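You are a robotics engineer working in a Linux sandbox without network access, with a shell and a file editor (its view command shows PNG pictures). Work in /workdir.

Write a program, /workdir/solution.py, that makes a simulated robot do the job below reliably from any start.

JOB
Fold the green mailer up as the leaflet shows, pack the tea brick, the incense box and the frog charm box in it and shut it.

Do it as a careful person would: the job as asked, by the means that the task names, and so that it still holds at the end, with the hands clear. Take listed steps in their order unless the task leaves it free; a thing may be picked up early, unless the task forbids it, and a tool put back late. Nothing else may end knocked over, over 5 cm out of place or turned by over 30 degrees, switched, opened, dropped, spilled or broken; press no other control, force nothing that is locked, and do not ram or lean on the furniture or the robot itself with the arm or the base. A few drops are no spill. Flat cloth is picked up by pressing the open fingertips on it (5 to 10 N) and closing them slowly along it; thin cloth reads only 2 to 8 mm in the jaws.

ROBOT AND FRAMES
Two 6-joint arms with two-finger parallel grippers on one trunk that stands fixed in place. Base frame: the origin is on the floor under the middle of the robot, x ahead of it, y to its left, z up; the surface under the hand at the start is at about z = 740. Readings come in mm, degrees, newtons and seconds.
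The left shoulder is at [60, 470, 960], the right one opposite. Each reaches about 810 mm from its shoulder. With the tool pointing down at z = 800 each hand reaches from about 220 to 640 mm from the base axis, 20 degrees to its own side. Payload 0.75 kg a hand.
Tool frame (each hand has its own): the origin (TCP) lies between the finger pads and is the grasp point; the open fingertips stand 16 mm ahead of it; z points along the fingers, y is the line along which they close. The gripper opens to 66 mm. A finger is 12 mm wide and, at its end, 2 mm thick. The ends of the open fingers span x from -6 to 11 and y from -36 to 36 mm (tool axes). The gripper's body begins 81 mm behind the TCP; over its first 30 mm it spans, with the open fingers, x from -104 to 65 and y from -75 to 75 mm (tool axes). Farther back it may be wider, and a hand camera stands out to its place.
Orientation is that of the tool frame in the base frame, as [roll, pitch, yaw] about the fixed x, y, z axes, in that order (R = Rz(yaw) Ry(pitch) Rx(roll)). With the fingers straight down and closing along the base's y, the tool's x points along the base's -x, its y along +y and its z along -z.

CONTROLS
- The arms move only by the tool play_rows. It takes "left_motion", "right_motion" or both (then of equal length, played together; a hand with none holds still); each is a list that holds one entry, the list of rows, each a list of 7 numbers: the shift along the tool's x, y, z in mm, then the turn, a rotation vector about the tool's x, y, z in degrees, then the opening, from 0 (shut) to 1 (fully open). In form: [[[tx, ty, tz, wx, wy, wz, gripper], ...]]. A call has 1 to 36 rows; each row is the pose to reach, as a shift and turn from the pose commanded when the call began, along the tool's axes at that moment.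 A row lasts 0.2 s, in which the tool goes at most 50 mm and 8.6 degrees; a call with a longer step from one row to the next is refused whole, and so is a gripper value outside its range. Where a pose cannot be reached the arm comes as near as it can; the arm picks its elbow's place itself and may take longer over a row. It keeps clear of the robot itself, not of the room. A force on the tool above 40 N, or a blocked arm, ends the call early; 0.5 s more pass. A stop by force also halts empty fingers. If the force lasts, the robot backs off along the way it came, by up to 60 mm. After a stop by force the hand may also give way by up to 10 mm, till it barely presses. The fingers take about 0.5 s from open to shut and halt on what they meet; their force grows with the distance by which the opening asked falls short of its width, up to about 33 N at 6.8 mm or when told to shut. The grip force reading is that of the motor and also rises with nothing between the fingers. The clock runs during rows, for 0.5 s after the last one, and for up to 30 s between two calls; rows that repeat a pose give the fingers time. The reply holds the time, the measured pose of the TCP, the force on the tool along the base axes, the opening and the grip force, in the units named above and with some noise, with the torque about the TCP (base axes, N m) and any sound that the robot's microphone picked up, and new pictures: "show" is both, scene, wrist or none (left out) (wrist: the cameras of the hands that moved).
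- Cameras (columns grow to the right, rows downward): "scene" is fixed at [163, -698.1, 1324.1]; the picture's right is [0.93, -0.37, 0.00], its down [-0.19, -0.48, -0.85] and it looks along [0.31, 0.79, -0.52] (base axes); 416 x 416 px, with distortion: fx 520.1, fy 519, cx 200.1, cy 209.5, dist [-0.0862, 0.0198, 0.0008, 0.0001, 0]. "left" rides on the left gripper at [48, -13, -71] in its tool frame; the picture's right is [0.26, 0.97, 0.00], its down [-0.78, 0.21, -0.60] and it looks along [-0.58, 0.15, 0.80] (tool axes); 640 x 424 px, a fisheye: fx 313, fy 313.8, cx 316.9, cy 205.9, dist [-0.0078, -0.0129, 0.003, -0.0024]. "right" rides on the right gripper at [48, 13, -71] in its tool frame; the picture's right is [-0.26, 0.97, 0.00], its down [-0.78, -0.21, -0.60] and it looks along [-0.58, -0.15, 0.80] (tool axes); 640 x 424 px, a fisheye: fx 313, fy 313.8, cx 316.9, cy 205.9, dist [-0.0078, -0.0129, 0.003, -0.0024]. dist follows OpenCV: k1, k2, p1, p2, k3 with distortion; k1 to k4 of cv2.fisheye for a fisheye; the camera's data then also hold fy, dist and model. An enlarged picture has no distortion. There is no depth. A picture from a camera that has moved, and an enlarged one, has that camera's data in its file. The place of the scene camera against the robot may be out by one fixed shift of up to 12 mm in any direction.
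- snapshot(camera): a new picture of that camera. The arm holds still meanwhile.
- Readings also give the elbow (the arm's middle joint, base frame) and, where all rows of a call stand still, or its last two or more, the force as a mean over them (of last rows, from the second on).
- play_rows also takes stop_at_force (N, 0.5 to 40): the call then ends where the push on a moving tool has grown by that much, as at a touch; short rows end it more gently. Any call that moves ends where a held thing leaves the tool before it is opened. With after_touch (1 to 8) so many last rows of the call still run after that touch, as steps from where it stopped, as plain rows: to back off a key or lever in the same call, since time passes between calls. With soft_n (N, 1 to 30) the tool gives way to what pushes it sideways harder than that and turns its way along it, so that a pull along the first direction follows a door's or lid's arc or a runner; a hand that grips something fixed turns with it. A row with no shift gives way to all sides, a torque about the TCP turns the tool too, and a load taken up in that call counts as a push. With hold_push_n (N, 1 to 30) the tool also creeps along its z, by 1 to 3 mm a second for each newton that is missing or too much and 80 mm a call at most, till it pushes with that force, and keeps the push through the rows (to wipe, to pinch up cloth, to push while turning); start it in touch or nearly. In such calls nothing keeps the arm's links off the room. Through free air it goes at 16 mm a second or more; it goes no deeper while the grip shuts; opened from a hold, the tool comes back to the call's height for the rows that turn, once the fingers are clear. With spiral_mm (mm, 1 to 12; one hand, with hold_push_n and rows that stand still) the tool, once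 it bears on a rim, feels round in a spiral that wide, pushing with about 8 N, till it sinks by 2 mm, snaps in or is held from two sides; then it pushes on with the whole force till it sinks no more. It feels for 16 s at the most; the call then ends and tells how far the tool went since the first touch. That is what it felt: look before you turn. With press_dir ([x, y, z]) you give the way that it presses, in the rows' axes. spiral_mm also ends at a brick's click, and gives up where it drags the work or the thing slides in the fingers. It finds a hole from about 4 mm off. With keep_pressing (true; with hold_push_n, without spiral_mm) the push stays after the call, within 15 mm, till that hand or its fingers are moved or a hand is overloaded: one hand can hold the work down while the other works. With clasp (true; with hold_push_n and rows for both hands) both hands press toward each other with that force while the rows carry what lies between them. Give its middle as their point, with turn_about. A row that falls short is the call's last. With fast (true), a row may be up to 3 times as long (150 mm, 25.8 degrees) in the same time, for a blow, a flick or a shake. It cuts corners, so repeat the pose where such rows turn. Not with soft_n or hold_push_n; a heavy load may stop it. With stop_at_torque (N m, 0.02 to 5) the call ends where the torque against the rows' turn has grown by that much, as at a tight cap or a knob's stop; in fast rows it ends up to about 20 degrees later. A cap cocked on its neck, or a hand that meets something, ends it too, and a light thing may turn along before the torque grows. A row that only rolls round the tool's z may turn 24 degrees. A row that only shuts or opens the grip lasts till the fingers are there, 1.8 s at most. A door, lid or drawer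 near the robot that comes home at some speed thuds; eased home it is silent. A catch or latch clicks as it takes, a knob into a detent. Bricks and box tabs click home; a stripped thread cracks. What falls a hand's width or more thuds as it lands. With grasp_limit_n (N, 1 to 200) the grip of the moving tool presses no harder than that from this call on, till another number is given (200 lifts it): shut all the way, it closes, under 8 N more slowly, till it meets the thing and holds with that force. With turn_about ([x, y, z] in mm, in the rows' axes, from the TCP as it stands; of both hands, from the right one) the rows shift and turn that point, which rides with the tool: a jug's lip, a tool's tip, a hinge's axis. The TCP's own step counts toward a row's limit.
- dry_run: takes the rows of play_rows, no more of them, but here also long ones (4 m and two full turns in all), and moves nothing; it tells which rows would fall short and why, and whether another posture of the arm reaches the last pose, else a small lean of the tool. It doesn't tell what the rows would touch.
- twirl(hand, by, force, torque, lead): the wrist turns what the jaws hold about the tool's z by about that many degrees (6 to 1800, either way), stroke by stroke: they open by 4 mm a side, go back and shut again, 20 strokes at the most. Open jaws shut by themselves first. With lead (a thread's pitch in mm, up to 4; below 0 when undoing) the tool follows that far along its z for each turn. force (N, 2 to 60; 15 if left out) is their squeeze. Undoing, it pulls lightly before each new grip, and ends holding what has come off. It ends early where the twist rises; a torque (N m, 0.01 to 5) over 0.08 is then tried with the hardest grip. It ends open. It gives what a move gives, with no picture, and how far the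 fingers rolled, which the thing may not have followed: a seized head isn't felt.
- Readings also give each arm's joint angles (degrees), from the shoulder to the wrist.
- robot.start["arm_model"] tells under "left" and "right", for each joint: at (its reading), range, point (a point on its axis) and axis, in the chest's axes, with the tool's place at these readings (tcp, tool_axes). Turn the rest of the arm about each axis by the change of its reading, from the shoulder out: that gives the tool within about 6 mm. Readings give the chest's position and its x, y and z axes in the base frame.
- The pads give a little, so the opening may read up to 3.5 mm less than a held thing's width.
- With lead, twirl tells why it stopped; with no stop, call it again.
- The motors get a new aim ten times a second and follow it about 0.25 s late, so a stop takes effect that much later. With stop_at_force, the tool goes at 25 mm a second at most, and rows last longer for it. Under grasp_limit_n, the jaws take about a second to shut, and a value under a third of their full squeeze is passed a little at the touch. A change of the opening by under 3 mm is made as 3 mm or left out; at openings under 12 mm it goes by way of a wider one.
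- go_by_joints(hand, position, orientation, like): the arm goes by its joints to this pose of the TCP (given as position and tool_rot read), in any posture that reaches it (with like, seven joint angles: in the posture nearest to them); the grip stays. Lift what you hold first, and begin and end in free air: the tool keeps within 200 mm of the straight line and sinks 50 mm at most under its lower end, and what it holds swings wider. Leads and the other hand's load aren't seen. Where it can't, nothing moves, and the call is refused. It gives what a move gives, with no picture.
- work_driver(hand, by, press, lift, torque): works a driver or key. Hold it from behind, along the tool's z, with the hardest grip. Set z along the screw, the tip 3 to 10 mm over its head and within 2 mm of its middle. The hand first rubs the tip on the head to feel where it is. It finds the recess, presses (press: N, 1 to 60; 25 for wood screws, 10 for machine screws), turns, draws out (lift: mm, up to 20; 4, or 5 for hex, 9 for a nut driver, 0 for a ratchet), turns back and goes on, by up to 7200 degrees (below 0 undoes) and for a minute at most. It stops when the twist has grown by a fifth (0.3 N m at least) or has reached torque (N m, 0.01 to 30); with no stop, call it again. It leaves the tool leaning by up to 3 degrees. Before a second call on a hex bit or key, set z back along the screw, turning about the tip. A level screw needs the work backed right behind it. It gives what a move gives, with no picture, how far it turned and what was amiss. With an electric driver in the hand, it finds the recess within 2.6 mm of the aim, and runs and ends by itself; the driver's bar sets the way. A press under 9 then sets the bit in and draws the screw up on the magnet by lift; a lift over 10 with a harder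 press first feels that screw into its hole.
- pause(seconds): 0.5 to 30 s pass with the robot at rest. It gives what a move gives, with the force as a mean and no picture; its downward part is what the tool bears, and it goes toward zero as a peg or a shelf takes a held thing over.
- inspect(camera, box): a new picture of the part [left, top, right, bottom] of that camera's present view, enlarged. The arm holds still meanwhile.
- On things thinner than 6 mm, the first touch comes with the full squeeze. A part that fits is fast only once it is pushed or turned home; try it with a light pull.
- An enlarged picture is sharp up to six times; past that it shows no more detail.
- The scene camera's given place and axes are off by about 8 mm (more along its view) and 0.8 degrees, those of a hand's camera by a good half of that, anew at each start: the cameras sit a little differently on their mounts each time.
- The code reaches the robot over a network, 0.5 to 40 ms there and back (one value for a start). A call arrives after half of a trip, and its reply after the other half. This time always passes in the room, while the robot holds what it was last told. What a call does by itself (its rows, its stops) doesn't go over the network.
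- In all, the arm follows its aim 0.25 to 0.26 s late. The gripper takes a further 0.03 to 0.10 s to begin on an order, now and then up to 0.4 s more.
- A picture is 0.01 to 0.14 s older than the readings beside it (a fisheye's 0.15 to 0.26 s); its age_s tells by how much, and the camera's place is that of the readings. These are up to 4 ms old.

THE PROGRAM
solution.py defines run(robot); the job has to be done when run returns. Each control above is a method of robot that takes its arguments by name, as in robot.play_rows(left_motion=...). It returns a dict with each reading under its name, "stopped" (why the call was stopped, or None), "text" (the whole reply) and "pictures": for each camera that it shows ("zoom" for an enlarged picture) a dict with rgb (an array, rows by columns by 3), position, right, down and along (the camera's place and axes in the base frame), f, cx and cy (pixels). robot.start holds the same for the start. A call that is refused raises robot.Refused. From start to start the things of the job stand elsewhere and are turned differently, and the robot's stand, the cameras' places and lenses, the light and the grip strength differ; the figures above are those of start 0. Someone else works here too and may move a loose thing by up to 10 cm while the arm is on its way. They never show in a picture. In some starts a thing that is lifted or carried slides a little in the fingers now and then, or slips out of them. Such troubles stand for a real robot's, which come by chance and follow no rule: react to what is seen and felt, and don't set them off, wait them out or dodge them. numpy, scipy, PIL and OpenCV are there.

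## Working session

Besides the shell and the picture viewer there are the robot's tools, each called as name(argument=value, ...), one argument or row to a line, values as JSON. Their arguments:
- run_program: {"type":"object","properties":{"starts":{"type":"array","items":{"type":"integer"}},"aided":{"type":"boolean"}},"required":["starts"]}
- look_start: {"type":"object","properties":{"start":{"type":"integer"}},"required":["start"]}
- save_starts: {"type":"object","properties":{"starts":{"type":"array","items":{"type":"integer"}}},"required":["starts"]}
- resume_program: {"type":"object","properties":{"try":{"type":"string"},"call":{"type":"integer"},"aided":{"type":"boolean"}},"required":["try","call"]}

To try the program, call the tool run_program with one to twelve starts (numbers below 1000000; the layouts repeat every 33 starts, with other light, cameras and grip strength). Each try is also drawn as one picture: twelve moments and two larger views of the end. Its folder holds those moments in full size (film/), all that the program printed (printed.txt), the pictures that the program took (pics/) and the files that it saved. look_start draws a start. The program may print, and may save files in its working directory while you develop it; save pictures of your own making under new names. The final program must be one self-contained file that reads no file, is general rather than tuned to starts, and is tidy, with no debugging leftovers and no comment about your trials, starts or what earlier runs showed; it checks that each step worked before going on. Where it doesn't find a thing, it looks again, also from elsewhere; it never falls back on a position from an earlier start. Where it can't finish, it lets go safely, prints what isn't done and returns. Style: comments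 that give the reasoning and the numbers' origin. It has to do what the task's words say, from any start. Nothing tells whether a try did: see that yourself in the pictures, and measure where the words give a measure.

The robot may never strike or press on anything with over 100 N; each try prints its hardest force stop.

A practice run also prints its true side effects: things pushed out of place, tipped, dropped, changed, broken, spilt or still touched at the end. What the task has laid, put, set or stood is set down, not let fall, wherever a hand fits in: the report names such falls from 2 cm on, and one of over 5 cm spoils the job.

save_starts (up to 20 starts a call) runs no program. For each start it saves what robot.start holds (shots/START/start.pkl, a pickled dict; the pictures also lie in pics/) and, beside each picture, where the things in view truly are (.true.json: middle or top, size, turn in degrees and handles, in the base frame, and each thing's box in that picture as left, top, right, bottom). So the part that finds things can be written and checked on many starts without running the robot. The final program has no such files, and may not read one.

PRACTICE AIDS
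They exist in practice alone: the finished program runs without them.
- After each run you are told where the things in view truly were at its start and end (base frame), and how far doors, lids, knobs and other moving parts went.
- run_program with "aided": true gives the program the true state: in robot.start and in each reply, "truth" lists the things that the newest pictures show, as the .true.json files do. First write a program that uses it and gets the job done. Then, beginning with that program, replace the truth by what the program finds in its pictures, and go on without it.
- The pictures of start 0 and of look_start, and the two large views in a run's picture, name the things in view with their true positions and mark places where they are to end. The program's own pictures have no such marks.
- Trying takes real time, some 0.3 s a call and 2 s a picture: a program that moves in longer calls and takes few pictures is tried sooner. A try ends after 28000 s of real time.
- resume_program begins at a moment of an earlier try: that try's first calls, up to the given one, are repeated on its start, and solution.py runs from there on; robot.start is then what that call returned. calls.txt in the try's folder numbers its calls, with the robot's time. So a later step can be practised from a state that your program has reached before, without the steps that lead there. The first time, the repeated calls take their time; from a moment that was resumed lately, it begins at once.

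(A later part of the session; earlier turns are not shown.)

```bash
cd /workdir; cat > tmp/e7.py <<'EOF'
exec(open('/workdir/dev/ed.py').read())
rep('g_fold.py',"for part, tag in ((iron, 'ironed'), (sweep, 'stood'), (arc[:9], 'rolled'), (arc[9:], 'over')):","for part in (iron, sweep, arc[:9], arc[9:]):  # the holder pushes back, or the box would slide")
rep('g_fold.py',"self.peek(tag)","self.peek('part')")
rep('j_plan.py',"""                self.report_trouble(trouble)
""","""                self.report_trouble(trouble)
                print(f'A setback in {what}: {trouble}.')
""")
rep('a_math.py','''import copy
''','''"""Folds the green mailer as its leaflet shows, packs three small boxes in it and shuts it.

The hand cameras first look at the flat blank from many postures, which calibrates both arms against it. From then
on a model of the mailer, with an angle for each crease, is fitted to their pictures after every step, and a step
that did not take is done again. One hand folds while the other holds the work.
"""
import copy
''')
rep('mk.sh','''  cat z_dev.py "$@" >> ../solution.py
fi''','''  cat z_dev.py "$@" >> ../solution.py
else
  sed -i -E '/^\\s*self\\.(report\\w*|peek\\w*|mark)\\(/d' ../solution.py
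  python3 - <<'PY'
import re
s=open('/workdir/solution.py').read()
s=re.sub(r'(?<=\\S)\\n+(    # -- )',r'\\n\\n\\1',s)
s=re.sub(r'(?<=\\S)\\n+(# ------|def run)',r'\\n\\n\\n\\1',s)
open('/workdir/solution.py','w').write(s.rstrip()+'\\n')
PY
fi''')
EOF
python3 tmp/e7.py; cd src; ./mk.sh; cd ..; wc solution.py; grep -n "report\|peek\|mark(\|truth\|pickle\|open(" solution.py; python3 -m pyflakes solution.py 2>&1 | head; awk 'length>130' solution.py | wc -l; sed -n '1,/^def hue_layer/p' src/d_see.py | grep -v "^$" | sed -n '1,12p;28,400p'; sed -n '/^def lid_by/,$p' src/d_see.py
```

```text
  2146  15144 118284 solution.py
python3.13: No module named pyflakes
20
# ---------------------------------------------------------------------------------------------------------------
# Seeing the mailer
def project(picture, points):
    """Pixels of points given in the base frame."""
    offset = np.atleast_2d(points) - picture['position']
    x, y, z = (offset @ picture[k] for k in ('right', 'down', 'along'))
    k = picture.get('dist')
    if picture.get('model') == 'fisheye':
        radius = np.hypot(x, y) + 1e-9
        angle = np.arctan2(radius, z)
        inner = np.minimum(angle, 1.3) ** 2  # the lens's polynomial means nothing outside the picture
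        scale = angle * (1 + inner * (k[0] + inner * (k[1] + inner * (k[2] + inner * k[3])))) / radius
    line[cv2.dilate(cv2.morphologyEx(np.uint8(np.abs(brown) > .15), cv2.MORPH_OPEN, np.ones((6, 6))), np.ones((9, 9))) > 0] = 0
    # Votes for and against card being there. The dark hands and floor tell nothing, nor does print on the card.
    is_card = ((green > .25) & (bright > .12) & (brown < .15)) | (line > .02)
    _, patches, sizes, _ = cv2.connectedComponentsWithStats(np.uint8((bright > .48) & ~is_card), connectivity=4)
    votes = np.float32(is_card) - ((patches > 0) & (sizes[patches, cv2.CC_STAT_AREA] > 2500))
    votes, line_votes = (cv2.resize(layer, None, fx=.5, fy=.5) for layer in (votes, np.clip(line / .015 - 1, 0, 1)))
    return dict(picture, colour=rgb, green=green, bright=bright, line=line, votes=votes, line_votes=line_votes,
                no_line=np.float32(cv2.dilate(line_votes, np.ones((5, 5))) < .1))
def sample(layer, pixels, outside=-1.):
    pixels = pixels.astype(np.float32)
    rows = pixels.reshape(-1, 1, 2) if pixels.ndim == 2 else pixels
    found = cv2.remap(layer, rows[..., 0], rows[..., 1], cv2.INTER_LINEAR, borderValue=outside)
    return found.reshape(pixels.shape[:-1])
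def shifted(picture, change):
    spin = turn(change[3:])
    return dict(picture, position=picture['position'] + change[:3],
                **{k: spin @ picture[k] for k in ('right', 'down', 'along')})
def search_blank(pictures, cell=4):
    """The flat blank's rough place: the best match of its shape with the green seen on the table."""
    x, y = np.meshgrid(np.arange(-200, 960, cell), np.arange(-640, 640, cell), indexing='ij')
    ground = np.stack([x, y, np.full(x.shape, TABLE + CARD)], -1).reshape(-1, 3)
    votes = np.zeros(x.shape, np.float32)
    for picture in pictures:
        pixels = project(picture, ground).reshape(*x.shape, 2)
        votes += sample(picture['votes'], pixels / 2, 0)
    votes = np.clip(votes / 2, -1, 1)
    half, best = 320 // cell, (-1e9,)
    for yaw in range(-180, 180, 3):
        shape = np.zeros((2 * half + 1,) * 2, np.float32)
        for panel in PANELS.values():
            cv2.fillPoly(shape, [np.int32((panel[3] @ rz(yaw).T)[:, 1::-1] / cell + half + .5)], 1)
        shape = 2 * shape - cv2.dilate(shape, np.ones((13, 13)))
        _, score, _, (column, row) = cv2.minMaxLoc(cv2.matchTemplate(votes, shape, cv2.TM_CCORR) / np.abs(shape).sum())
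        best = max(best, (score, x[row + half, 0], y[0, column + half], yaw))
    return Mailer(*map(float, best[1:])), best[0]
def edge_samples(spacing=4):
    """Points along all the panels' edges on the flat blank: the panel's number, the point, the edge's direction."""
    found = []
    for number, (_, _, _, outline) in enumerate(PANELS.values()):
        for a, b in zip(outline, np.roll(outline, -1, 0)):
            length = norm(b - a)
            found += [(number, a + s * (b - a) / length, (b - a) / length)
                      for s in np.linspace(.5, length - .5, int(length / spacing) + 2)]
    return map(np.array, zip(*found))
def panel_map():
    """The flat blank drawn with two cells to the mm, each holding the number of its panel or -1."""
    cells = np.full((1200, 1200), -1, np.int16)
    for number, (_, _, _, outline) in enumerate(PANELS.values()):
        cv2.fillPoly(cells, [np.int32(16 * (outline[:, 1::-1] + 300))], number, shift=3)
    return cells
def panel_at(points):
    cells = np.clip(2 * points[..., :2] + 600.5, 0, 1199).astype(int)
    return PANEL_MAP[cells[..., 0], cells[..., 1]]
PANEL_MAP = panel_map()
EDGE_PANELS, EDGE_POINTS, EDGE_WAYS = edge_samples()
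EDGE_OUTWARD = np.cross(EDGE_WAYS, UP)
EDGE_IS_CUT = panel_at(EDGE_POINTS + EDGE_OUTWARD) < 0
EDGE_STARTS = np.flatnonzero(np.diff(EDGE_PANELS)) + 1
class Sight:
    """How a given mailer would look in a picture."""
    def __init__(self, picture, mailer):
        self.picture, placed = picture, mailer.placements()
        self.axes, self.shifts = (np.array([placed[name][k] for name in PANELS]) for k in (0, 1))
    def pixels(self, panels, flat):
        return project(self.picture, np.einsum('nij,nj->ni', self.axes[panels], flat) + self.shifts[panels])
    def drawn(self, outlines, scale):
        mask = np.zeros((np.array(self.picture['green'].shape) * scale).astype(int), np.float32)
        for outline in outlines:
            for corners in np.split(np.int32(((outline + .5) * scale - .5) * 8), EDGE_STARTS):
                cv2.fillPoly(mask, [corners], 1, shift=3)
        return mask
    def cut_edges(self):
        """The samples of cut edges that face the camera and are not behind a panel."""
        eyes = np.einsum('pji,pj->pi', self.axes, self.picture['position'] - self.shifts)
        rays = eyes[EDGE_PANELS] - EDGE_POINTS
        facing = np.flatnonzero(EDGE_IS_CUT & ((rays * EDGE_OUTWARD).sum(1) > .4 * np.linalg.norm(rays, axis=1)))
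        panels = EDGE_PANELS[facing]
        rays = -np.einsum('nij,nj->ni', self.axes[panels], rays[facing]) @ self.axes
        share = (CARD / 2 - eyes[:, 2:]) / (rays[..., 2] + 1e-9)
        hit = panel_at(eyes[:, None] + share[..., None] * rays) == np.arange(len(PANELS))[:, None]
        return facing[~(hit & (share > 0) & (share < .99)).any(0)]
    def silhouette(self):
        return self.drawn([self.pixels(EDGE_PANELS, EDGE_POINTS)], .5)
    def agreement(self):
        """About the number of pixels that speak for this mailer, less those against it."""
        at, picture = self.pixels(EDGE_PANELS, EDGE_POINTS), self.picture
        lines = np.zeros_like(picture['line_votes'])
        cells = np.int32(at[self.cut_edges()] / 2)
        cells = cells[((cells >= 0) & (cells < lines.shape[::-1])).all(1)]
        lines[cells[:, 1], cells[:, 0]] = 1
        return 4 * (np.vdot(self.drawn([at], .5), picture['votes']) - np.vdot(lines, picture['no_line'])
                    + 2 * np.vdot(cv2.dilate(lines, np.ones((5, 5))), picture['line_votes']))
    def misfit(self):
        """The number of pixels that are table well within the model, or card that goes on well beyond it."""
        mask, votes = self.silhouette(), self.picture['votes']
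        _, patches = cv2.connectedComponents(cv2.morphologyEx(np.uint8(votes > .5), cv2.MORPH_OPEN, np.ones((3, 3))))
        card = np.isin(patches, patches[(mask > 0) & (patches > 0)])
        wrong = (cv2.erode(mask, np.ones((3, 3))) > 0) & (votes < -.5) | (cv2.dilate(mask, np.ones((3, 3))) == 0) & card
        return 4 * int(cv2.morphologyEx(np.uint8(wrong), cv2.MORPH_OPEN, np.ones((3, 3))).sum())
    def other_green(self):
        """The parts of the picture with green that is not the mailer's, such as the leaflet's."""
        green = np.uint8((self.picture['votes'] > .5) & (cv2.dilate(self.silhouette(), np.ones((7, 7))) == 0))
        return cv2.dilate(cv2.morphologyEx(green, cv2.MORPH_OPEN, np.ones((3, 3))), np.ones((11, 11))) > 0
    def matches(self, span):
        """Pairs points of the model's edges with the nearest edge in the picture, within `span` pixels across it.
        Gives panels, points on the flat blank, the pixels found and the edges' normals."""
        at = self.pixels(EDGE_PANELS, EDGE_POINTS)
        across = (self.pixels(EDGE_PANELS, EDGE_POINTS + EDGE_WAYS) - at)[:, ::-1] * (1, -1)
        across /= np.linalg.norm(across, axis=1)[:, None] + 1e-9
        faces = [EDGE_POINTS + side * CARD / 2 * UP for side in (1, -1)]
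        outlines = [self.pixels(EDGE_PANELS, face) for face in faces]
        mask, walk, found = self.drawn([at, *outlines], 1), np.arange(-span - 3, span + 3.1, .5), []
        def add(chosen, flat, pixels, normals, strength_along):
            if len(chosen):
                strength = strength_along(pixels[chosen, None] + normals[chosen, None] * walk[:, None])
                a, b, c = strength[:, :-2], strength[:, 1:-1], strength[:, 2:]
                peaks = (b > a) & (b >= c) & (b > 1) & (b > .4 * strength.max(1)[:, None])
                where = walk[7:-7] + .25 * (a - c) / np.minimum(a + c - 2 * b, -1e-9)
                nearest = where[np.arange(len(chosen)), np.where(peaks, np.abs(where), 1e9).argmin(1)]
                chosen, nearest = chosen[peaks.any(1)], nearest[peaks.any(1)]
                found.append((EDGE_PANELS[chosen], flat[chosen], pixels[chosen] + normals[chosen] * nearest[:, None], normals[chosen]))
        def step(line):
            """From card, green or brown, up to something paler that is not green."""
            green, bright, brown = (sample(self.picture[layer], line, 0) for layer in ('green', 'bright', 'line'))
            fits = ((green[:, :-12] > .25) | (brown[:, 3:-9] > .02)) & (green[:, 12:] < .15) & (bright[:, 12:] > .3)
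            return fits * (bright[:, 8:-4] - bright[:, 4:-8]) / .06
        for (face, outline), way in itertools.product(zip(faces, outlines), (across, -across)):
            around = sample(mask, outline[:, None] + way[:, None] * vec(-2, 1.6, 4, 7)[:, None])
            add(np.flatnonzero((around[:, 0] > .5) & (np.abs(around[:, 1:]).max(1) < .25)), face, outline, way, step)
        add(self.cut_edges(), EDGE_POINTS, at, across, lambda line: sample(self.picture['line'], line, 0)[:, 6:-6] / .015)
        return [np.concatenate(parts) for parts in zip(*found)] or [np.zeros(0, int), np.zeros((0, 3)), *np.zeros((2, 0, 2))]
    def misses(self, matches):
        panels, flat, found, normals = matches
        return ((self.pixels(panels, flat) - found) * normals).sum(1)
def robust_fit(misses, first, span):
    return least_squares(misses, first, loss='soft_l1' if span > 8 else 'cauchy', f_scale=max(.7, span / 6))
def fit_camera(picture, mailer, spans):
    """The shift and turn of the camera that lay the model on the blank, or None if nothing does."""
    change = np.zeros(6)
    for span in spans:
        matches = Sight(shifted(picture, change), mailer).matches(span)
        if len(matches[0]) < 80:
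            return None
        fit = robust_fit(lambda c: np.r_[Sight(shifted(picture, c), mailer).misses(matches), c[:3] / 30, c[3:] / 8],
                         change, span)
        change = fit.x
    return change if np.median(np.abs(fit.fun)) < .4 else None
def fit_arms(views, mailer):
    """Finds the arms' errors and the blank's place from views (arm, joints, picture); returns the place and how
    many views of the worse arm agree with it."""
    arms = list({arm.name: arm for arm, _, _ in views}.values())
    # How large each error may be: the wrist sags most, and the foot is tied loosely since only the gap between
    # the two arms matters.
    spread = np.tile([.5, .5, .5, 1.5, 3, .5, 8, 3, 2, 3, 3, 3, .5, .5, .5], len(arms))
    for spans in ((40, 25, 15, 8, 5, 3), (20, 10, 5, 3, 3)):
        changes = [fit_camera(arm.camera(picture, q), mailer, spans) for arm, q, picture in views]
        fitted = [(arm, q, picture, shifted(arm.camera(picture, q), change))
                  for (arm, q, picture), change in zip(views, changes) if change is not None]
        def misses(values):
            errors = dict(zip(arms, values[3:].reshape(-1, 15)))
            spin, origin = rz(values[2] - mailer.yaw), vec(*values[:2], TABLE)
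            found = []
            for arm, q, picture, seen in fitted:
                camera = arm.camera(picture, q, errors[arm])
                found += [camera['position'] - origin - spin @ (seen['position'] - mailer.origin),
                          120 * sum(np.cross(spin @ seen[k], camera[k]) for k in ('right', 'down', 'along'))]
            return np.r_[np.ravel(found), values[3:] / spread]
        first = np.r_[mailer.x, mailer.y, mailer.yaw, np.ravel([arm.errors for arm in arms])]
        fit = least_squares(misses, first, loss='soft_l1')
        for arm, errors in zip(arms, fit.x[3:].reshape(-1, 15)):
            arm.errors = errors
        mailer = Mailer(*fit.x[:3])
    agree = np.abs(fit.fun[:6 * len(fitted)]).reshape(-1, 6).max(1) < 4
    return mailer, min(sum(ok and view[0] is arm for ok, view in zip(agree, fitted)) for arm in arms)
def search_mailer(mailer, ranges, merit):
    """The mailer of most merit, found by changing one thing at a time: each crease through its range, alone or with
    the next one bent back by as much, and then the place."""
    def tried(best, changes):
        options = [best[1].changed(change) for change in changes]
        return max([best, *((merit(option), option) for option in options)], key=lambda option: option[0])
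    best = merit(mailer), mailer
    for _ in range(3):
        before = best[0]
        for name, (low, high) in ranges.items():
            folds, angles = best[1].folds, np.arange(low, high, 5.)
            best = tried(best, [{name: a} for a in angles] + [
                {name: a, other: np.clip(folds[other] + folds[name] - a, *ranges[other])}
                for a in angles for other in FURTHER_CREASES.get(name, ()) if other in ranges])
        for step in (24, 12, 6, 3):
            was = None
            while was is not best:
                was, best = best, tried(best, ({key: best[1].value(key) + way * step * unit} for way in (1, -1)
                                               for key, unit in (('x', 1), ('y', 1), ('yaw', .4))))
        if best[0] < before + 100:
            break
    return best[1]
def fit_mailer(pictures, mailer, spreads):
    """Lays the mailer's edges on those in the pictures. Each crease is held to its angle by its spread, and each
    camera to its place by what the calibration leaves: some 0.7 mm and 0.15 degrees."""
    spreads = {'x': 10, 'y': 10, 'yaw': 4, **spreads}
    first = np.r_[[mailer.value(key) for key in spreads], np.zeros(6 * len(pictures))]
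    weights = 3 / np.r_[list(spreads.values()), np.tile([.7] * 3 + [.15] * 3, len(pictures))]
    def sights(values):
        moved = mailer.changed(dict(zip(spreads, values)))
        return [Sight(shifted(picture, change), moved) for picture, change in zip(pictures, values[len(spreads):].reshape(-1, 6))]
    values = first
    for span in (12, 8, 5, 3):
        matches = [sight.matches(span) for sight in sights(values)]
        for _ in range(2):
            def misses(v):
                return np.concatenate([sight.misses(pairs) for sight, pairs in zip(sights(v), matches)])
            now = misses(values)
            slopes = np.array([(misses(values + step) - now) / .01 for step in .01 * np.eye(len(values))]).T
            trust = 1 / (1 + (now / (span / 3)) ** 2)
            values = values - np.linalg.solve(slopes.T * trust @ slopes + np.diag(weights ** 2),
                                              slopes.T @ (trust * now) + weights ** 2 * (values - first))
    return mailer.changed({key: np.clip(value, *fold_range(key)) if key in CREASES else value for key, value in zip(spreads, values)})
def track_mailer(pictures, guesses, creases):
    """The mailer in the pictures, and its misfit with them. A step has left it near one of the guesses, most likely
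    the first. Only if none of that fits are the creases searched that they all agree on, and the table around."""
    worked = {name: fold_range(name) for name in creases if len({guess.folds[name] for guess in guesses}) > 1}
    others = {name: np.clip(guesses[0].folds[name] + vec(-45, 45), *fold_range(name)) for name in creases}
    def surprise(mailer, guess):
        off = {name: abs(mailer.folds[name] - guess.folds[name]) for name in CREASES}
        return 60 * (guess is not guesses[0]) + norm(mailer.origin - guess.origin) + sum(
            min(3 * angle, 90) if name in worked else min(8 * angle, 200) for name, angle in off.items())
    def merit(mailer):
        return sum(Sight(picture, mailer).agreement() for picture in pictures) - min(surprise(mailer, guess) for guess in guesses)
    def elsewhere(mailer):
        shifts = itertools.product(range(-120, 121, 30), range(-120, 121, 30), range(-40, 41, 20))
        return max((Mailer(mailer.x + x, mailer.y + y, mailer.yaw + yaw, mailer.folds) for x, y, yaw in shifts), key=merit)
    starts = guesses
    for ranges in (worked, {**others, **worked}):
        mailer = max((search_mailer(start, ranges, merit) for start in starts), key=merit)
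        mailer = fit_mailer(pictures, mailer, {name: 12 if name in worked or mailer.folds[name] != guesses[0].folds[name] else 3
                                               for name in creases})
        # A model that lies on nothing at all has no misfit, but the real mailer fills thousands of pixels.
        misfit = max(2000 - merit(mailer), *(Sight(picture, mailer).misfit() for picture in pictures))
        if misfit < 80:
            break
        starts = [mailer, elsewhere(guesses[0])] if misfit > 500 else [mailer]
    return mailer, misfit
def lid_by_print(pictures, mailer):
    """A lid that is nearly shut lies within the box's outline, so its edges tell little. Its print tells more: seen
    from two sides, it falls on the same spots only at the right angle. Gives how alike they are there, and the angle."""
    x, y = np.mgrid[LID + 8:TUCK - 8, -70:70]
    def likeness(angle):
        axes, shift = mailer.changed({'lid': angle}).placements()['lid']
        points = np.c_[x.ravel(), y.ravel(), np.zeros(x.size)] @ axes.T + shift
        faces = [sample(picture['bright'], project(picture, points).reshape(*x.shape, 2)) for picture in pictures]
        return np.corrcoef([(face - cv2.GaussianBlur(face, (0, 0), 10)).ravel() for face in faces])[0, 1]
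    return max((likeness(angle), angle) for angle in range(45, 97))
def hue_layer(picture, hue):
def lid_by_print(pictures, mailer):
    """A lid that is nearly shut lies within the box's outline, so its edges tell little. Its print tells more: seen
    from two sides, it falls on the same spots only at the right angle. Gives how alike they are there, and the angle."""
    x, y = np.mgrid[LID + 8:TUCK - 8, -70:70]

    def likeness(angle):
        axes, shift = mailer.changed({'lid': angle}).placements()['lid']
        points = np.c_[x.ravel(), y.ravel(), np.zeros(x.size)] @ axes.T + shift
        faces = [sample(picture['bright'], project(picture, points).reshape(*x.shape, 2)) for picture in pictures]
        return np.corrcoef([(face - cv2.GaussianBlur(face, (0, 0), 10)).ravel() for face in faces])[0, 1]
    return max((likeness(angle), angle) for angle in range(45, 97))


def hue_layer(picture, hue):
    """Up to 1, how much each pixel has of the hue, against the table. Ratios of colours hold in shadow too."""
    table = np.median(picture['colour'][np.abs(picture['bright'] - .9) < .15], axis=0)
    red, green, blue = np.moveaxis(np.log(picture['colour'] / table), 2, 0)
    amount, none, full = {'red': (np.minimum(red - green, red - blue) - np.maximum(green - blue - .3, 0), .12, .65),
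                          'green': (np.minimum(green - red, green - blue), 0, .3),
                          'purple': (np.minimum(blue - green, 3 * (red - green)), .08, .28),
                          'yellow': (np.minimum(red - blue, green - blue) - 2 * np.maximum(green - red - .15, 0), .3, .85)}[hue]
    layer = np.clip((amount - none) / (full - none), 0, 1)
    return layer - hue_layer(picture, 'yellow') if hue == 'red' else layer  # wood has red shadows, so it counts against


def find_item(picture, item, around, reach):
    """The best match of the item's top with the picture, coarse to fine, within `reach` of a point on the surface that
    it lies on. Gives its worth (1 is perfect, 0 no better than bare table), place and yaw."""
    layers, at, yaw = {hue: hue_layer(picture, hue) for hue in item.hues if hue}, vec(*around), 0
    for cell, reach, turns in ((3, reach, range(0, 360, 12)), (1, 6, range(-8, 9, 2)), (.5, 1.5, np.arange(-1.5, 2, .5))):
        def soft(layer):
            return cv2.GaussianBlur(np.float32(layer), (0, 0), max(1.5 / cell, .8))
        half, shift, best = int(50 / cell), int(reach / cell), (-1e9,)
        x, y = cell * np.mgrid[-half - shift:half + shift + 1, -half - shift:half + shift + 1]
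        pixels = project(picture, at + np.c_[x.ravel(), y.ravel(), np.full(x.size, item.size[2])]).reshape(*x.shape, 2)
        seen = {hue: soft(sample(layer, pixels, 0)) for hue, layer in layers.items()}
        x, y = (grid[shift:-shift, shift:-shift] for grid in (x, y))
        for angle in yaw + vec(*turns):
            worth = 0
            for hue, (look, counts) in item.looks(x * cos(angle) + y * sin(angle), y * cos(angle) - x * sin(angle)).items():
                look = soft(look) * counts
                shared = cv2.matchTemplate(seen[hue], look, cv2.TM_CCORR)
                present = cv2.matchTemplate(seen[hue] ** 2, np.float32(counts), cv2.TM_CCORR)
                gain = np.clip(shared / np.maximum(present, .01), 1, 4)  # glare may leave only a quarter of a hue
                worth += gain * (2 * shared - gain * present) / np.vdot(look, look)
            _, top, _, (column, row) = cv2.minMaxLoc(worth / len(seen))
            best = max(best, (top, row - shift, column - shift, angle))
        at, yaw = at + cell * vec(*best[1:3], 0), best[3]
    return best[0], at, yaw
```

```bash
cd /workdir/src; ./mk.sh t1.py; cp -r /workdir/src /workdir/dev/src_122
```

```text
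(no output)
```

run_program(
  starts=[98,99,100,101,102,103,104,105,106,107,108,109],
  aided=true,
)

```text
start 98: the program ran to its end; ended at 1980 s after 671 calls; force stops 0; side effects: none; picture: runs/122_start98/film.png
truly, at the start (base frame, mm): green mailer middle [338.0, -19.0, 741.0], turned -52.0 degrees; tea brick middle [389.0, 294.0, 748.0], turned 169.0 degrees; green mailer inside top [341.0, -17.0, 743.0], turned -52.0 degrees; incense box middle [584.0, -216.0, 748.0], turned 17.0 degrees; frog charm box middle [373.0, -248.0, 748.0], turned -164.0 degrees; green mailer left back ear middle [337.0, 116.0, 741.0], turned to 0.0 degrees (shut 90.0, open 0.0); green mailer right front ear middle [340.0, -155.0, 741.0], turned to -0.0 degrees (shut 90.0, open 0.0); green mailer left lid wing middle [406.0, 163.0, 741.0], turned to 0.0 degrees (shut 90.0, open 0.0); green mailer left outer wall middle [263.0, 76.0, 741.0], turned to -0.0 degrees (shut 90.0, open 0.0); green mailer left wall top middle [240.0, 105.0, 741.0], turned to -0.0 degrees (shut 90.0, open 0.0); green mailer left inner wall middle [218.0, 134.0, 741.0], turned to -0.0 degrees (shut 90.0, open 0.0); green mailer right wall top middle [437.0, -144.0, 741.0], turned to -0.0 degrees (shut 90.0, open 0.0); green mailer right outer wall middle [414.0, -115.0, 741.0], turned to -0.0 degrees (shut 90.0, open 0.0); green mailer right inner wall middle [459.0, -172.0, 741.0], turned to -0.0 degrees (shut 90.0, open 0.0); green mailer back wall middle [404.0, 33.0, 741.0], turned to -0.0 degrees (shut 90.0, open 0.0); green mailer lid middle [469.0, 84.0, 741.0], turned to -0.0 degrees (shut 90.0, open 0.0)
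truly, at the end (base frame, mm): green mailer right wall top middle [397.0, -77.0, 808.0], turned to 94.1 degrees (shut 90.0, open 0.0); green mailer left wall top middle [409.0, 93.0, 808.0], turned to 94.8 degrees (shut 90.0, open 0.0); green mailer right outer wall middle [397.0, -80.0, 775.0], turned to 89.6 degrees (shut 90.0, open 0.0); green mailer right lid wing middle [400.0, -68.0, 782.0], turned to 90.3 degrees (shut 90.0, open 0.0); green mailer left outer wall middle [409.0, 97.0, 775.0], turned to 89.6 degrees (shut 90.0, open 0.0); green mailer right inner wall middle [397.0, -73.0, 775.0], turned to 85.3 degrees (shut 90.0, open 0.0); green mailer left lid wing middle [410.0, 83.0, 782.0], turned to 94.0 degrees (shut 90.0, open 0.0); green mailer left inner wall middle [409.0, 90.0, 775.0], turned to 84.5 degrees (shut 90.0, open 0.0); green mailer lid middle [403.0, 8.0, 806.0], turned to 91.5 degrees (shut 90.0, open 0.0); green mailer front wall middle [352.0, 12.0, 775.0], turned to 89.2 degrees (shut 90.0, open 0.0); green mailer back wall middle [453.0, 5.0, 775.0], turned to 91.1 degrees (shut 90.0, open 0.0); small yellow cup middle [360.0, -500.0, 759.0], turned -90.0 degrees; white mug lid middle [345.0, 490.0, 755.0], turned -90.0 degrees; small teal cup middle [450.0, -500.0, 759.0], turned -90.0 degrees; small white cup middle [540.0, -500.0, 759.0], turned -90.0 degrees; clear cover middle [490.0, 565.0, 796.0], turned -90.0 degrees
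truly, parts that move: green mailer left back ear turns from 90 (shut) to 0 (open) degrees: 0 at the start, -34.2 to 171.2 on the way, 89.5 at the end; green mailer right front ear turns from 90 (shut) to 0 (open) degrees: -0 at the start, -27.9 to 172 on the way, 89.4 at the end; green mailer left lid wing turns from 90 (shut) to 0 (open) degrees: 0 at the start, 0 to 172 on the way, 94 at the end; green mailer left outer wall turns from 90 (shut) to 0 (open) degrees: -0 at the start, -0 to 90.5 on the way, 89.6 at the end; green mailer left wall top turns from 90 (shut) to 0 (open) degrees: -0 at the start, -0.4 to 101.5 on the way, 94.8 at the end; green mailer left inner wall turns from 90 (shut) to 0 (open) degrees: -0 at the start, -0 to 110.9 on the way, 84.5 at the end; green mailer right wall top turns from 90 (shut) to 0 (open) degrees: -0 at the start, -0.7 to 114 on the way, 94.1 at the end; green mailer right outer wall turns from 90 (shut) to 0 (open) degrees: -0 at the start, -0.1 to 90.4 on the way, 89.6 at the end
END 671 1979.7

start 99: the program ran to its end; ended at 766 s after 261 calls; force stops 0; side effects: none; picture: runs/122_start99/film.png
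truly, at the start (base frame, mm): green mailer middle [309.0, 25.0, 741.0], turned -65.0 degrees; tea brick middle [473.0, 244.0, 748.0], turned -164.0 degrees; green mailer inside top [313.0, 27.0, 743.0], turned -65.0 degrees; incense box middle [494.0, -119.0, 748.0], turned 6.0 degrees; frog charm box middle [559.0, -214.0, 748.0], turned 26.0 degrees; green mailer left back ear middle [340.0, 157.0, 741.0], turned to 0.0 degrees (shut 90.0, open 0.0); green mailer left outer wall middle [259.0, 136.0, 741.0], turned to -0.0 degrees (shut 90.0, open 0.0); green mailer right wall top middle [375.0, -120.0, 741.0], turned to -0.0 degrees (shut 90.0, open 0.0); green mailer right front ear middle [279.0, -107.0, 741.0], turned to -0.0 degrees (shut 90.0, open 0.0); green mailer right inner wall middle [390.0, -152.0, 741.0], turned to -0.0 degrees (shut 90.0, open 0.0); green mailer right outer wall middle [360.0, -86.0, 741.0], turned to -0.0 degrees (shut 90.0, open 0.0); green mailer left wall top middle [243.0, 169.0, 741.0], turned to -0.0 degrees (shut 90.0, open 0.0); green mailer left lid wing middle [418.0, 186.0, 741.0], turned to 0.0 degrees (shut 90.0, open 0.0); green mailer back wall middle [386.0, 60.0, 741.0], turned to -0.0 degrees (shut 90.0, open 0.0); green mailer left inner wall middle [228.0, 202.0, 741.0], turned to -0.0 degrees (shut 90.0, open 0.0); green mailer left front ear middle [190.0, 88.0, 741.0], turned to -0.0 degrees (shut 90.0, open 0.0)
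truly, at the end (base frame, mm): green mailer middle [401.0, 4.0, 742.0], turned -90.0 degrees; tea brick middle [287.0, 314.0, 748.0], turned -89.0 degrees; green mailer inside top [405.0, 4.0, 743.0], turned -90.0 degrees; incense box middle [514.0, -295.0, 748.0], turned -44.0 degrees; frog charm box middle [559.0, -214.0, 748.0], turned 26.0 degrees; green mailer left lid wing middle [475.0, 106.0, 854.0], turned to 0.1 degrees (shut 90.0, open 0.0); green mailer right lid wing middle [475.0, -97.0, 854.0], turned to 0.1 degrees (shut 90.0, open 0.0); green mailer right front ear middle [344.0, -103.0, 773.0], turned to -10.1 degrees (shut 90.0, open 0.0); green mailer right inner wall middle [401.0, -190.0, 742.0], turned to 0.1 degrees (shut 90.0, open 0.0); green mailer left front ear middle [344.0, 111.0, 773.0], turned to -10.1 degrees (shut 90.0, open 0.0); green mailer right wall top middle [401.0, -155.0, 742.0], turned to -0.1 degrees (shut 90.0, open 0.0); green mailer left inner wall middle [400.0, 199.0, 741.0], turned to 0.1 degrees (shut 90.0, open 0.0); green mailer left wall top middle [400.0, 163.0, 742.0], turned to -0.1 degrees (shut 90.0, open 0.0); green mailer right outer wall middle [401.0, -118.0, 742.0], turned to 0.0 degrees (shut 90.0, open 0.0); green mailer tuck flap middle [488.0, 4.0, 932.0], turned to 6.2 degrees (shut 90.0, open 0.0); green mailer right back ear middle [464.0, -102.0, 772.0], turned to -15.6 degrees (shut 90.0, open 0.0)
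truly, parts that move: green mailer left back ear turns from 90 (shut) to 0 (open) degrees: 0 at the start, -35.3 to 0.1 on the way, -15.6 at the end; green mailer left outer wall turns from 90 (shut) to 0 (open) degrees: -0 at the start, -0 to 0.2 on the way, 0 at the end; green mailer right wall top turns from 90 (shut) to 0 (open) degrees: -0 at the start, -0.3 to 1.2 on the way, -0.1 at the end; green mailer right front ear turns from 90 (shut) to 0 (open) degrees: -0 at the start, -26.8 to -0 on the way, -10.1 at the end; green mailer right inner wall turns from 90 (shut) to 0 (open) degrees: -0 at the start, -0 to 0.3 on the way, 0.1 at the end; green mailer right outer wall turns from 90 (shut) to 0 (open) degrees: -0 at the start, -0.3 to 0.4 on the way, 0 at the end; green mailer left wall top turns from 90 (shut) to 0 (open) degrees: -0 at the start, -0.1 to 0.1 on the way, -0.1 at the end; green mailer left lid wing turns from 90 (shut) to 0 (open) degrees: 0 at the start, 0 to 0.1 on the way, 0.1 at the end
A setback in folding the ears in: no place to hold the mailer.
A setback in folding the ears in: no place to hold the mailer.
A setback in folding the ears in: no place to hold the mailer.
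FAIL 261 Trouble('folding the ears in')

start 100: the program ran to its end; ended at 2187 s after 738 calls; force stops 0; side effects: none; picture: runs/122_start100/film.png
truly, at the start (base frame, mm): green mailer middle [355.0, 115.0, 741.0], turned -117.0 degrees; tea brick middle [559.0, 344.0, 748.0], turned 152.0 degrees; green mailer inside top [358.0, 113.0, 743.0], turned -117.0 degrees; incense box middle [499.0, -146.0, 748.0], turned -55.0 degrees; frog charm box middle [588.0, -175.0, 748.0], turned -116.0 degrees; green mailer right back ear middle [380.0, -18.0, 741.0], turned to 0.0 degrees (shut 90.0, open 0.0); green mailer right wall top middle [284.0, -27.0, 741.0], turned to -0.0 degrees (shut 90.0, open 0.0); green mailer right inner wall middle [267.0, -59.0, 741.0], turned to -0.0 degrees (shut 90.0, open 0.0); green mailer right outer wall middle [300.0, 6.0, 741.0], turned to -0.0 degrees (shut 90.0, open 0.0); green mailer right lid wing middle [457.0, -50.0, 741.0], turned to 0.0 degrees (shut 90.0, open 0.0); green mailer back wall middle [430.0, 77.0, 741.0], turned to -0.0 degrees (shut 90.0, open 0.0); green mailer front wall middle [280.0, 153.0, 741.0], turned to 0.0 degrees (shut 90.0, open 0.0); green mailer right front ear middle [233.0, 56.0, 741.0], turned to -0.0 degrees (shut 90.0, open 0.0); green mailer left front ear middle [329.0, 248.0, 741.0], turned to -0.0 degrees (shut 90.0, open 0.0); green mailer lid middle [504.0, 40.0, 741.0], turned to -0.0 degrees (shut 90.0, open 0.0); green mailer left outer wall middle [410.0, 224.0, 741.0], turned to -0.0 degrees (shut 90.0, open 0.0)
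truly, at the end (base frame, mm): green mailer right wall top middle [385.0, -85.0, 808.0], turned to 94.7 degrees (shut 90.0, open 0.0); green mailer left wall top middle [397.0, 85.0, 808.0], turned to 94.8 degrees (shut 90.0, open 0.0); green mailer right outer wall middle [385.0, -88.0, 775.0], turned to 89.6 degrees (shut 90.0, open 0.0); green mailer right lid wing middle [388.0, -76.0, 782.0], turned to 92.9 degrees (shut 90.0, open 0.0); green mailer right inner wall middle [385.0, -81.0, 775.0], turned to 84.6 degrees (shut 90.0, open 0.0); green mailer left outer wall middle [397.0, 88.0, 775.0], turned to 89.6 degrees (shut 90.0, open 0.0); green mailer left lid wing middle [398.0, 76.0, 782.0], turned to 92.3 degrees (shut 90.0, open 0.0); green mailer left inner wall middle [397.0, 81.0, 775.0], turned to 84.5 degrees (shut 90.0, open 0.0); green mailer lid middle [391.0, 0.0, 806.0], turned to 91.5 degrees (shut 90.0, open 0.0); small yellow cup middle [360.0, -400.0, 759.0], turned -90.0 degrees; small teal cup middle [450.0, -400.0, 759.0], turned -90.0 degrees; green mailer front wall middle [340.0, 3.0, 775.0], turned to 89.2 degrees (shut 90.0, open 0.0); green mailer tuck flap middle [343.0, 3.0, 774.0], turned to 88.1 degrees (shut 90.0, open 0.0); green mailer back wall middle [441.0, -4.0, 775.0], turned to 91.1 degrees (shut 90.0, open 0.0); small white cup middle [540.0, -400.0, 759.0], turned -90.0 degrees; stepped side middle [475.0, -490.0, 811.0], turned -90.0 degrees
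truly, parts that move: green mailer right back ear turns from 90 (shut) to 0 (open) degrees: 0 at the start, -30.7 to 170.9 on the way, 89.5 at the end; green mailer right wall top turns from 90 (shut) to 0 (open) degrees: -0 at the start, -0.4 to 107.1 on the way, 94.7 at the end; green mailer right inner wall turns from 90 (shut) to 0 (open) degrees: -0 at the start, -0 to 112.3 on the way, 84.6 at the end; green mailer right outer wall turns from 90 (shut) to 0 (open) degrees: -0 at the start, -0 to 90.4 on the way, 89.6 at the end; green mailer right lid wing turns from 90 (shut) to 0 (open) degrees: 0 at the start, 0 to 170.9 on the way, 92.9 at the end; green mailer back wall turns from 90 (shut) to 0 (open) degrees: -0 at the start, -0 to 149.7 on the way, 91.1 at the end; green mailer front wall turns from 90 (shut) to 0 (open) degrees: 0 at the start, 0 to 148.4 on the way, 89.2 at the end; green mailer right front ear turns from 90 (shut) to 0 (open) degrees: -0 at the start, -26.6 to 172 on the way, 89.4 at the end
A setback in standing the back wall up: the right hand cannot make its stroke.
END 738 2187.4

start 101: the program ran to its end; ended at 1975 s after 669 calls; force stops 0; side effects: none; picture: runs/122_start101/film.png
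truly, at the start (base frame, mm): green mailer middle [245.0, -103.0, 741.0], turned -92.0 degrees; tea brick middle [529.0, 277.0, 748.0], turned 173.0 degrees; green mailer inside top [249.0, -103.0, 743.0], turned -92.0 degrees; incense box middle [540.0, -205.0, 748.0], turned -133.0 degrees; frog charm box middle [553.0, -331.0, 748.0], turned 160.0 degrees; green mailer right lid wing middle [408.0, -210.0, 741.0], turned to 0.0 degrees (shut 90.0, open 0.0); green mailer right back ear middle [324.0, -213.0, 741.0], turned to 0.0 degrees (shut 90.0, open 0.0); small teal cup middle [400.0, -500.0, 759.0], turned -90.0 degrees; green mailer left wall top middle [250.0, 56.0, 741.0], turned to -0.0 degrees (shut 90.0, open 0.0); small white cup middle [490.0, -500.0, 759.0], turned -90.0 degrees; green mailer left outer wall middle [249.0, 19.0, 741.0], turned to -0.0 degrees (shut 90.0, open 0.0); green mailer left inner wall middle [251.0, 91.0, 741.0], turned to -0.0 degrees (shut 90.0, open 0.0); green mailer left back ear middle [331.0, 1.0, 741.0], turned to 0.0 degrees (shut 90.0, open 0.0); green mailer right inner wall middle [239.0, -298.0, 741.0], turned to -0.0 degrees (shut 90.0, open 0.0); green mailer lid middle [411.0, -108.0, 741.0], turned to -0.0 degrees (shut 90.0, open 0.0); green mailer right wall top middle [240.0, -262.0, 741.0], turned to -0.0 degrees (shut 90.0, open 0.0)
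truly, at the end (base frame, mm): green mailer right wall top middle [392.0, -78.0, 809.0], turned to 89.9 degrees (shut 90.0, open 0.0); green mailer left wall top middle [391.0, 92.0, 808.0], turned to 93.7 degrees (shut 90.0, open 0.0); green mailer right outer wall middle [392.0, -82.0, 775.0], turned to 89.6 degrees (shut 90.0, open 0.0); green mailer right lid wing middle [394.0, -70.0, 782.0], turned to 89.8 degrees (shut 90.0, open 0.0); green mailer right inner wall middle [392.0, -75.0, 776.0], turned to 89.4 degrees (shut 90.0, open 0.0); green mailer left outer wall middle [391.0, 95.0, 775.0], turned to 89.6 degrees (shut 90.0, open 0.0); green mailer left lid wing middle [393.0, 82.0, 782.0], turned to 94.2 degrees (shut 90.0, open 0.0); green mailer left inner wall middle [391.0, 88.0, 775.0], turned to 85.7 degrees (shut 90.0, open 0.0); green mailer lid middle [392.0, 7.0, 806.0], turned to 91.5 degrees (shut 90.0, open 0.0); green mailer front wall middle [341.0, 6.0, 775.0], turned to 89.2 degrees (shut 90.0, open 0.0); green mailer tuck flap middle [344.0, 6.0, 774.0], turned to 88.1 degrees (shut 90.0, open 0.0); green mailer back wall middle [442.0, 7.0, 775.0], turned to 91.1 degrees (shut 90.0, open 0.0); small teal cup middle [400.0, -500.0, 759.0], turned -90.0 degrees; small yellow cup middle [310.0, -500.0, 759.0], turned -90.0 degrees; white mug lid middle [295.0, 490.0, 755.0], turned -90.0 degrees; small white cup middle [490.0, -500.0, 759.0], turned -90.0 degrees
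truly, parts that move: green mailer right lid wing turns from 90 (shut) to 0 (open) degrees: 0 at the start, 0 to 167.3 on the way, 89.8 at the end; green mailer right back ear turns from 90 (shut) to 0 (open) degrees: 0 at the start, -28.3 to 169.9 on the way, 89.5 at the end; green mailer left wall top turns from 90 (shut) to 0 (open) degrees: -0 at the start, -0.2 to 95.2 on the way, 93.7 at the end; green mailer left outer wall turns from 90 (shut) to 0 (open) degrees: -0 at the start, -0.2 to 90.9 on the way, 89.6 at the end; green mailer left inner wall turns from 90 (shut) to 0 (open) degrees: -0 at the start, -0 to 111.3 on the way, 85.7 at the end; green mailer left back ear turns from 90 (shut) to 0 (open) degrees: 0 at the start, -28.3 to 169.5 on the way, 89.4 at the end; green mailer right inner wall turns from 90 (shut) to 0 (open) degrees: -0 at the start, -0 to 110.7 on the way, 89.4 at the end; green mailer lid turns from 90 (shut) to 0 (open) degrees: -0 at the start, -2 to 91.5 on the way, 91.5 at the end
A setback in standing the back wall up: the right hand cannot make its stroke.
END 669 1975.1

start 102: the program ran to its end; ended at 2128 s after 733 calls; force stops 0; side effects: none; picture: runs/122_start102/film.png
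truly, at the start (base frame, mm): green mailer middle [342.0, 55.0, 741.0], turned -109.0 degrees; tea brick middle [579.0, 199.0, 748.0], turned -59.0 degrees; green mailer inside top [346.0, 54.0, 743.0], turned -109.0 degrees; incense box middle [560.0, -176.0, 748.0], turned -109.0 degrees; frog charm box middle [450.0, -203.0, 748.0], turned 82.0 degrees; green mailer right wall top middle [289.0, -94.0, 741.0], turned to -0.0 degrees (shut 90.0, open 0.0); green mailer right inner wall middle [277.0, -128.0, 741.0], turned to -0.0 degrees (shut 90.0, open 0.0); green mailer right back ear middle [384.0, -73.0, 741.0], turned to 0.0 degrees (shut 90.0, open 0.0); green mailer right outer wall middle [301.0, -60.0, 741.0], turned to -0.0 degrees (shut 90.0, open 0.0); green mailer right lid wing middle [465.0, -95.0, 741.0], turned to 0.0 degrees (shut 90.0, open 0.0); green mailer right front ear middle [228.0, -18.0, 741.0], turned to -0.0 degrees (shut 90.0, open 0.0); green mailer back wall middle [421.0, 28.0, 741.0], turned to -0.0 degrees (shut 90.0, open 0.0); green mailer front wall middle [263.0, 83.0, 741.0], turned to 0.0 degrees (shut 90.0, open 0.0); green mailer lid middle [499.0, 0.0, 741.0], turned to -0.0 degrees (shut 90.0, open 0.0); green mailer left front ear middle [299.0, 184.0, 741.0], turned to -0.0 degrees (shut 90.0, open 0.0); green mailer left outer wall middle [382.0, 171.0, 741.0], turned to -0.0 degrees (shut 90.0, open 0.0)
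truly, at the end (base frame, mm): green mailer right wall top middle [404.0, -88.0, 808.0], turned to 94.8 degrees (shut 90.0, open 0.0); green mailer left wall top middle [409.0, 83.0, 808.0], turned to 94.9 degrees (shut 90.0, open 0.0); green mailer right outer wall middle [404.0, -91.0, 775.0], turned to 89.6 degrees (shut 90.0, open 0.0); green mailer right lid wing middle [407.0, -79.0, 782.0], turned to 92.2 degrees (shut 90.0, open 0.0); green mailer right inner wall middle [405.0, -84.0, 775.0], turned to 84.6 degrees (shut 90.0, open 0.0); green mailer left outer wall middle [409.0, 86.0, 775.0], turned to 89.6 degrees (shut 90.0, open 0.0); green mailer left lid wing middle [411.0, 74.0, 782.0], turned to 91.2 degrees (shut 90.0, open 0.0); green mailer left inner wall middle [409.0, 79.0, 775.0], turned to 84.5 degrees (shut 90.0, open 0.0); green mailer lid middle [407.0, -3.0, 806.0], turned to 91.5 degrees (shut 90.0, open 0.0); green mailer front wall middle [356.0, -1.0, 775.0], turned to 89.2 degrees (shut 90.0, open 0.0); green mailer tuck flap middle [359.0, -1.0, 774.0], turned to 88.1 degrees (shut 90.0, open 0.0); green mailer back wall middle [457.0, -4.0, 775.0], turned to 91.1 degrees (shut 90.0, open 0.0); small yellow cup middle [360.0, -500.0, 759.0], turned -90.0 degrees; white mug lid middle [345.0, 490.0, 755.0], turned -90.0 degrees; small teal cup middle [450.0, -500.0, 759.0], turned -90.0 degrees; small white cup middle [540.0, -500.0, 759.0], turned -90.0 degrees
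truly, parts that move: green mailer right wall top turns from 90 (shut) to 0 (open) degrees: -0 at the start, -0.6 to 104.8 on the way, 94.8 at the end; green mailer right inner wall turns from 90 (shut) to 0 (open) degrees: -0 at the start, -0 to 113.2 on the way, 84.6 at the end; green mailer right back ear turns from 90 (shut) to 0 (open) degrees: 0 at the start, -32.2 to 167.9 on the way, 89.5 at the end; green mailer right outer wall turns from 90 (shut) to 0 (open) degrees: -0 at the start, -0 to 90.4 on the way, 89.6 at the end; green mailer right lid wing turns from 90 (shut) to 0 (open) degrees: 0 at the start, 0 to 167.9 on the way, 92.2 at the end; green mailer right front ear turns from 90 (shut) to 0 (open) degrees: -0 at the start, -28.2 to 171.8 on the way, 89.4 at the end; green mailer back wall turns from 90 (shut) to 0 (open) degrees: -0 at the start, -0 to 150 on the way, 91.1 at the end; green mailer front wall turns from 90 (shut) to 0 (open) degrees: 0 at the start, 0 to 149.2 on the way, 89.2 at the end
A setback in standing the back wall up: the right hand cannot make its stroke.
END 733 2127.4

start 103: the program ran to its end; ended at 2347 s after 818 calls; force stops 0; side effects: none; picture: runs/122_start103/film.png
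truly, at the start (base frame, mm): green mailer middle [314.0, -37.0, 741.0], turned -107.0 degrees; tea brick middle [591.0, 302.0, 748.0], turned -176.0 degrees; green mailer inside top [318.0, -38.0, 743.0], turned -107.0 degrees; incense box middle [591.0, -298.0, 748.0], turned 76.0 degrees; frog charm box middle [505.0, -339.0, 748.0], turned -179.0 degrees; green mailer right lid wing middle [443.0, -183.0, 741.0], turned to 0.0 degrees (shut 90.0, open 0.0); green mailer right back ear middle [362.0, -164.0, 741.0], turned to 0.0 degrees (shut 90.0, open 0.0); green mailer left outer wall middle [350.0, 79.0, 741.0], turned to -0.0 degrees (shut 90.0, open 0.0); green mailer left wall top middle [360.0, 115.0, 741.0], turned to -0.0 degrees (shut 90.0, open 0.0); green mailer left back ear middle [424.0, 41.0, 741.0], turned to 0.0 degrees (shut 90.0, open 0.0); green mailer right inner wall middle [257.0, -224.0, 741.0], turned to -0.0 degrees (shut 90.0, open 0.0); green mailer left front ear middle [266.0, 89.0, 741.0], turned to -0.0 degrees (shut 90.0, open 0.0); green mailer right wall top middle [268.0, -189.0, 741.0], turned to -0.0 degrees (shut 90.0, open 0.0); green mailer left inner wall middle [371.0, 149.0, 741.0], turned to -0.0 degrees (shut 90.0, open 0.0); green mailer right outer wall middle [278.0, -154.0, 741.0], turned to -0.0 degrees (shut 90.0, open 0.0); green mailer back wall middle [394.0, -62.0, 741.0], turned to -0.0 degrees (shut 90.0, open 0.0)
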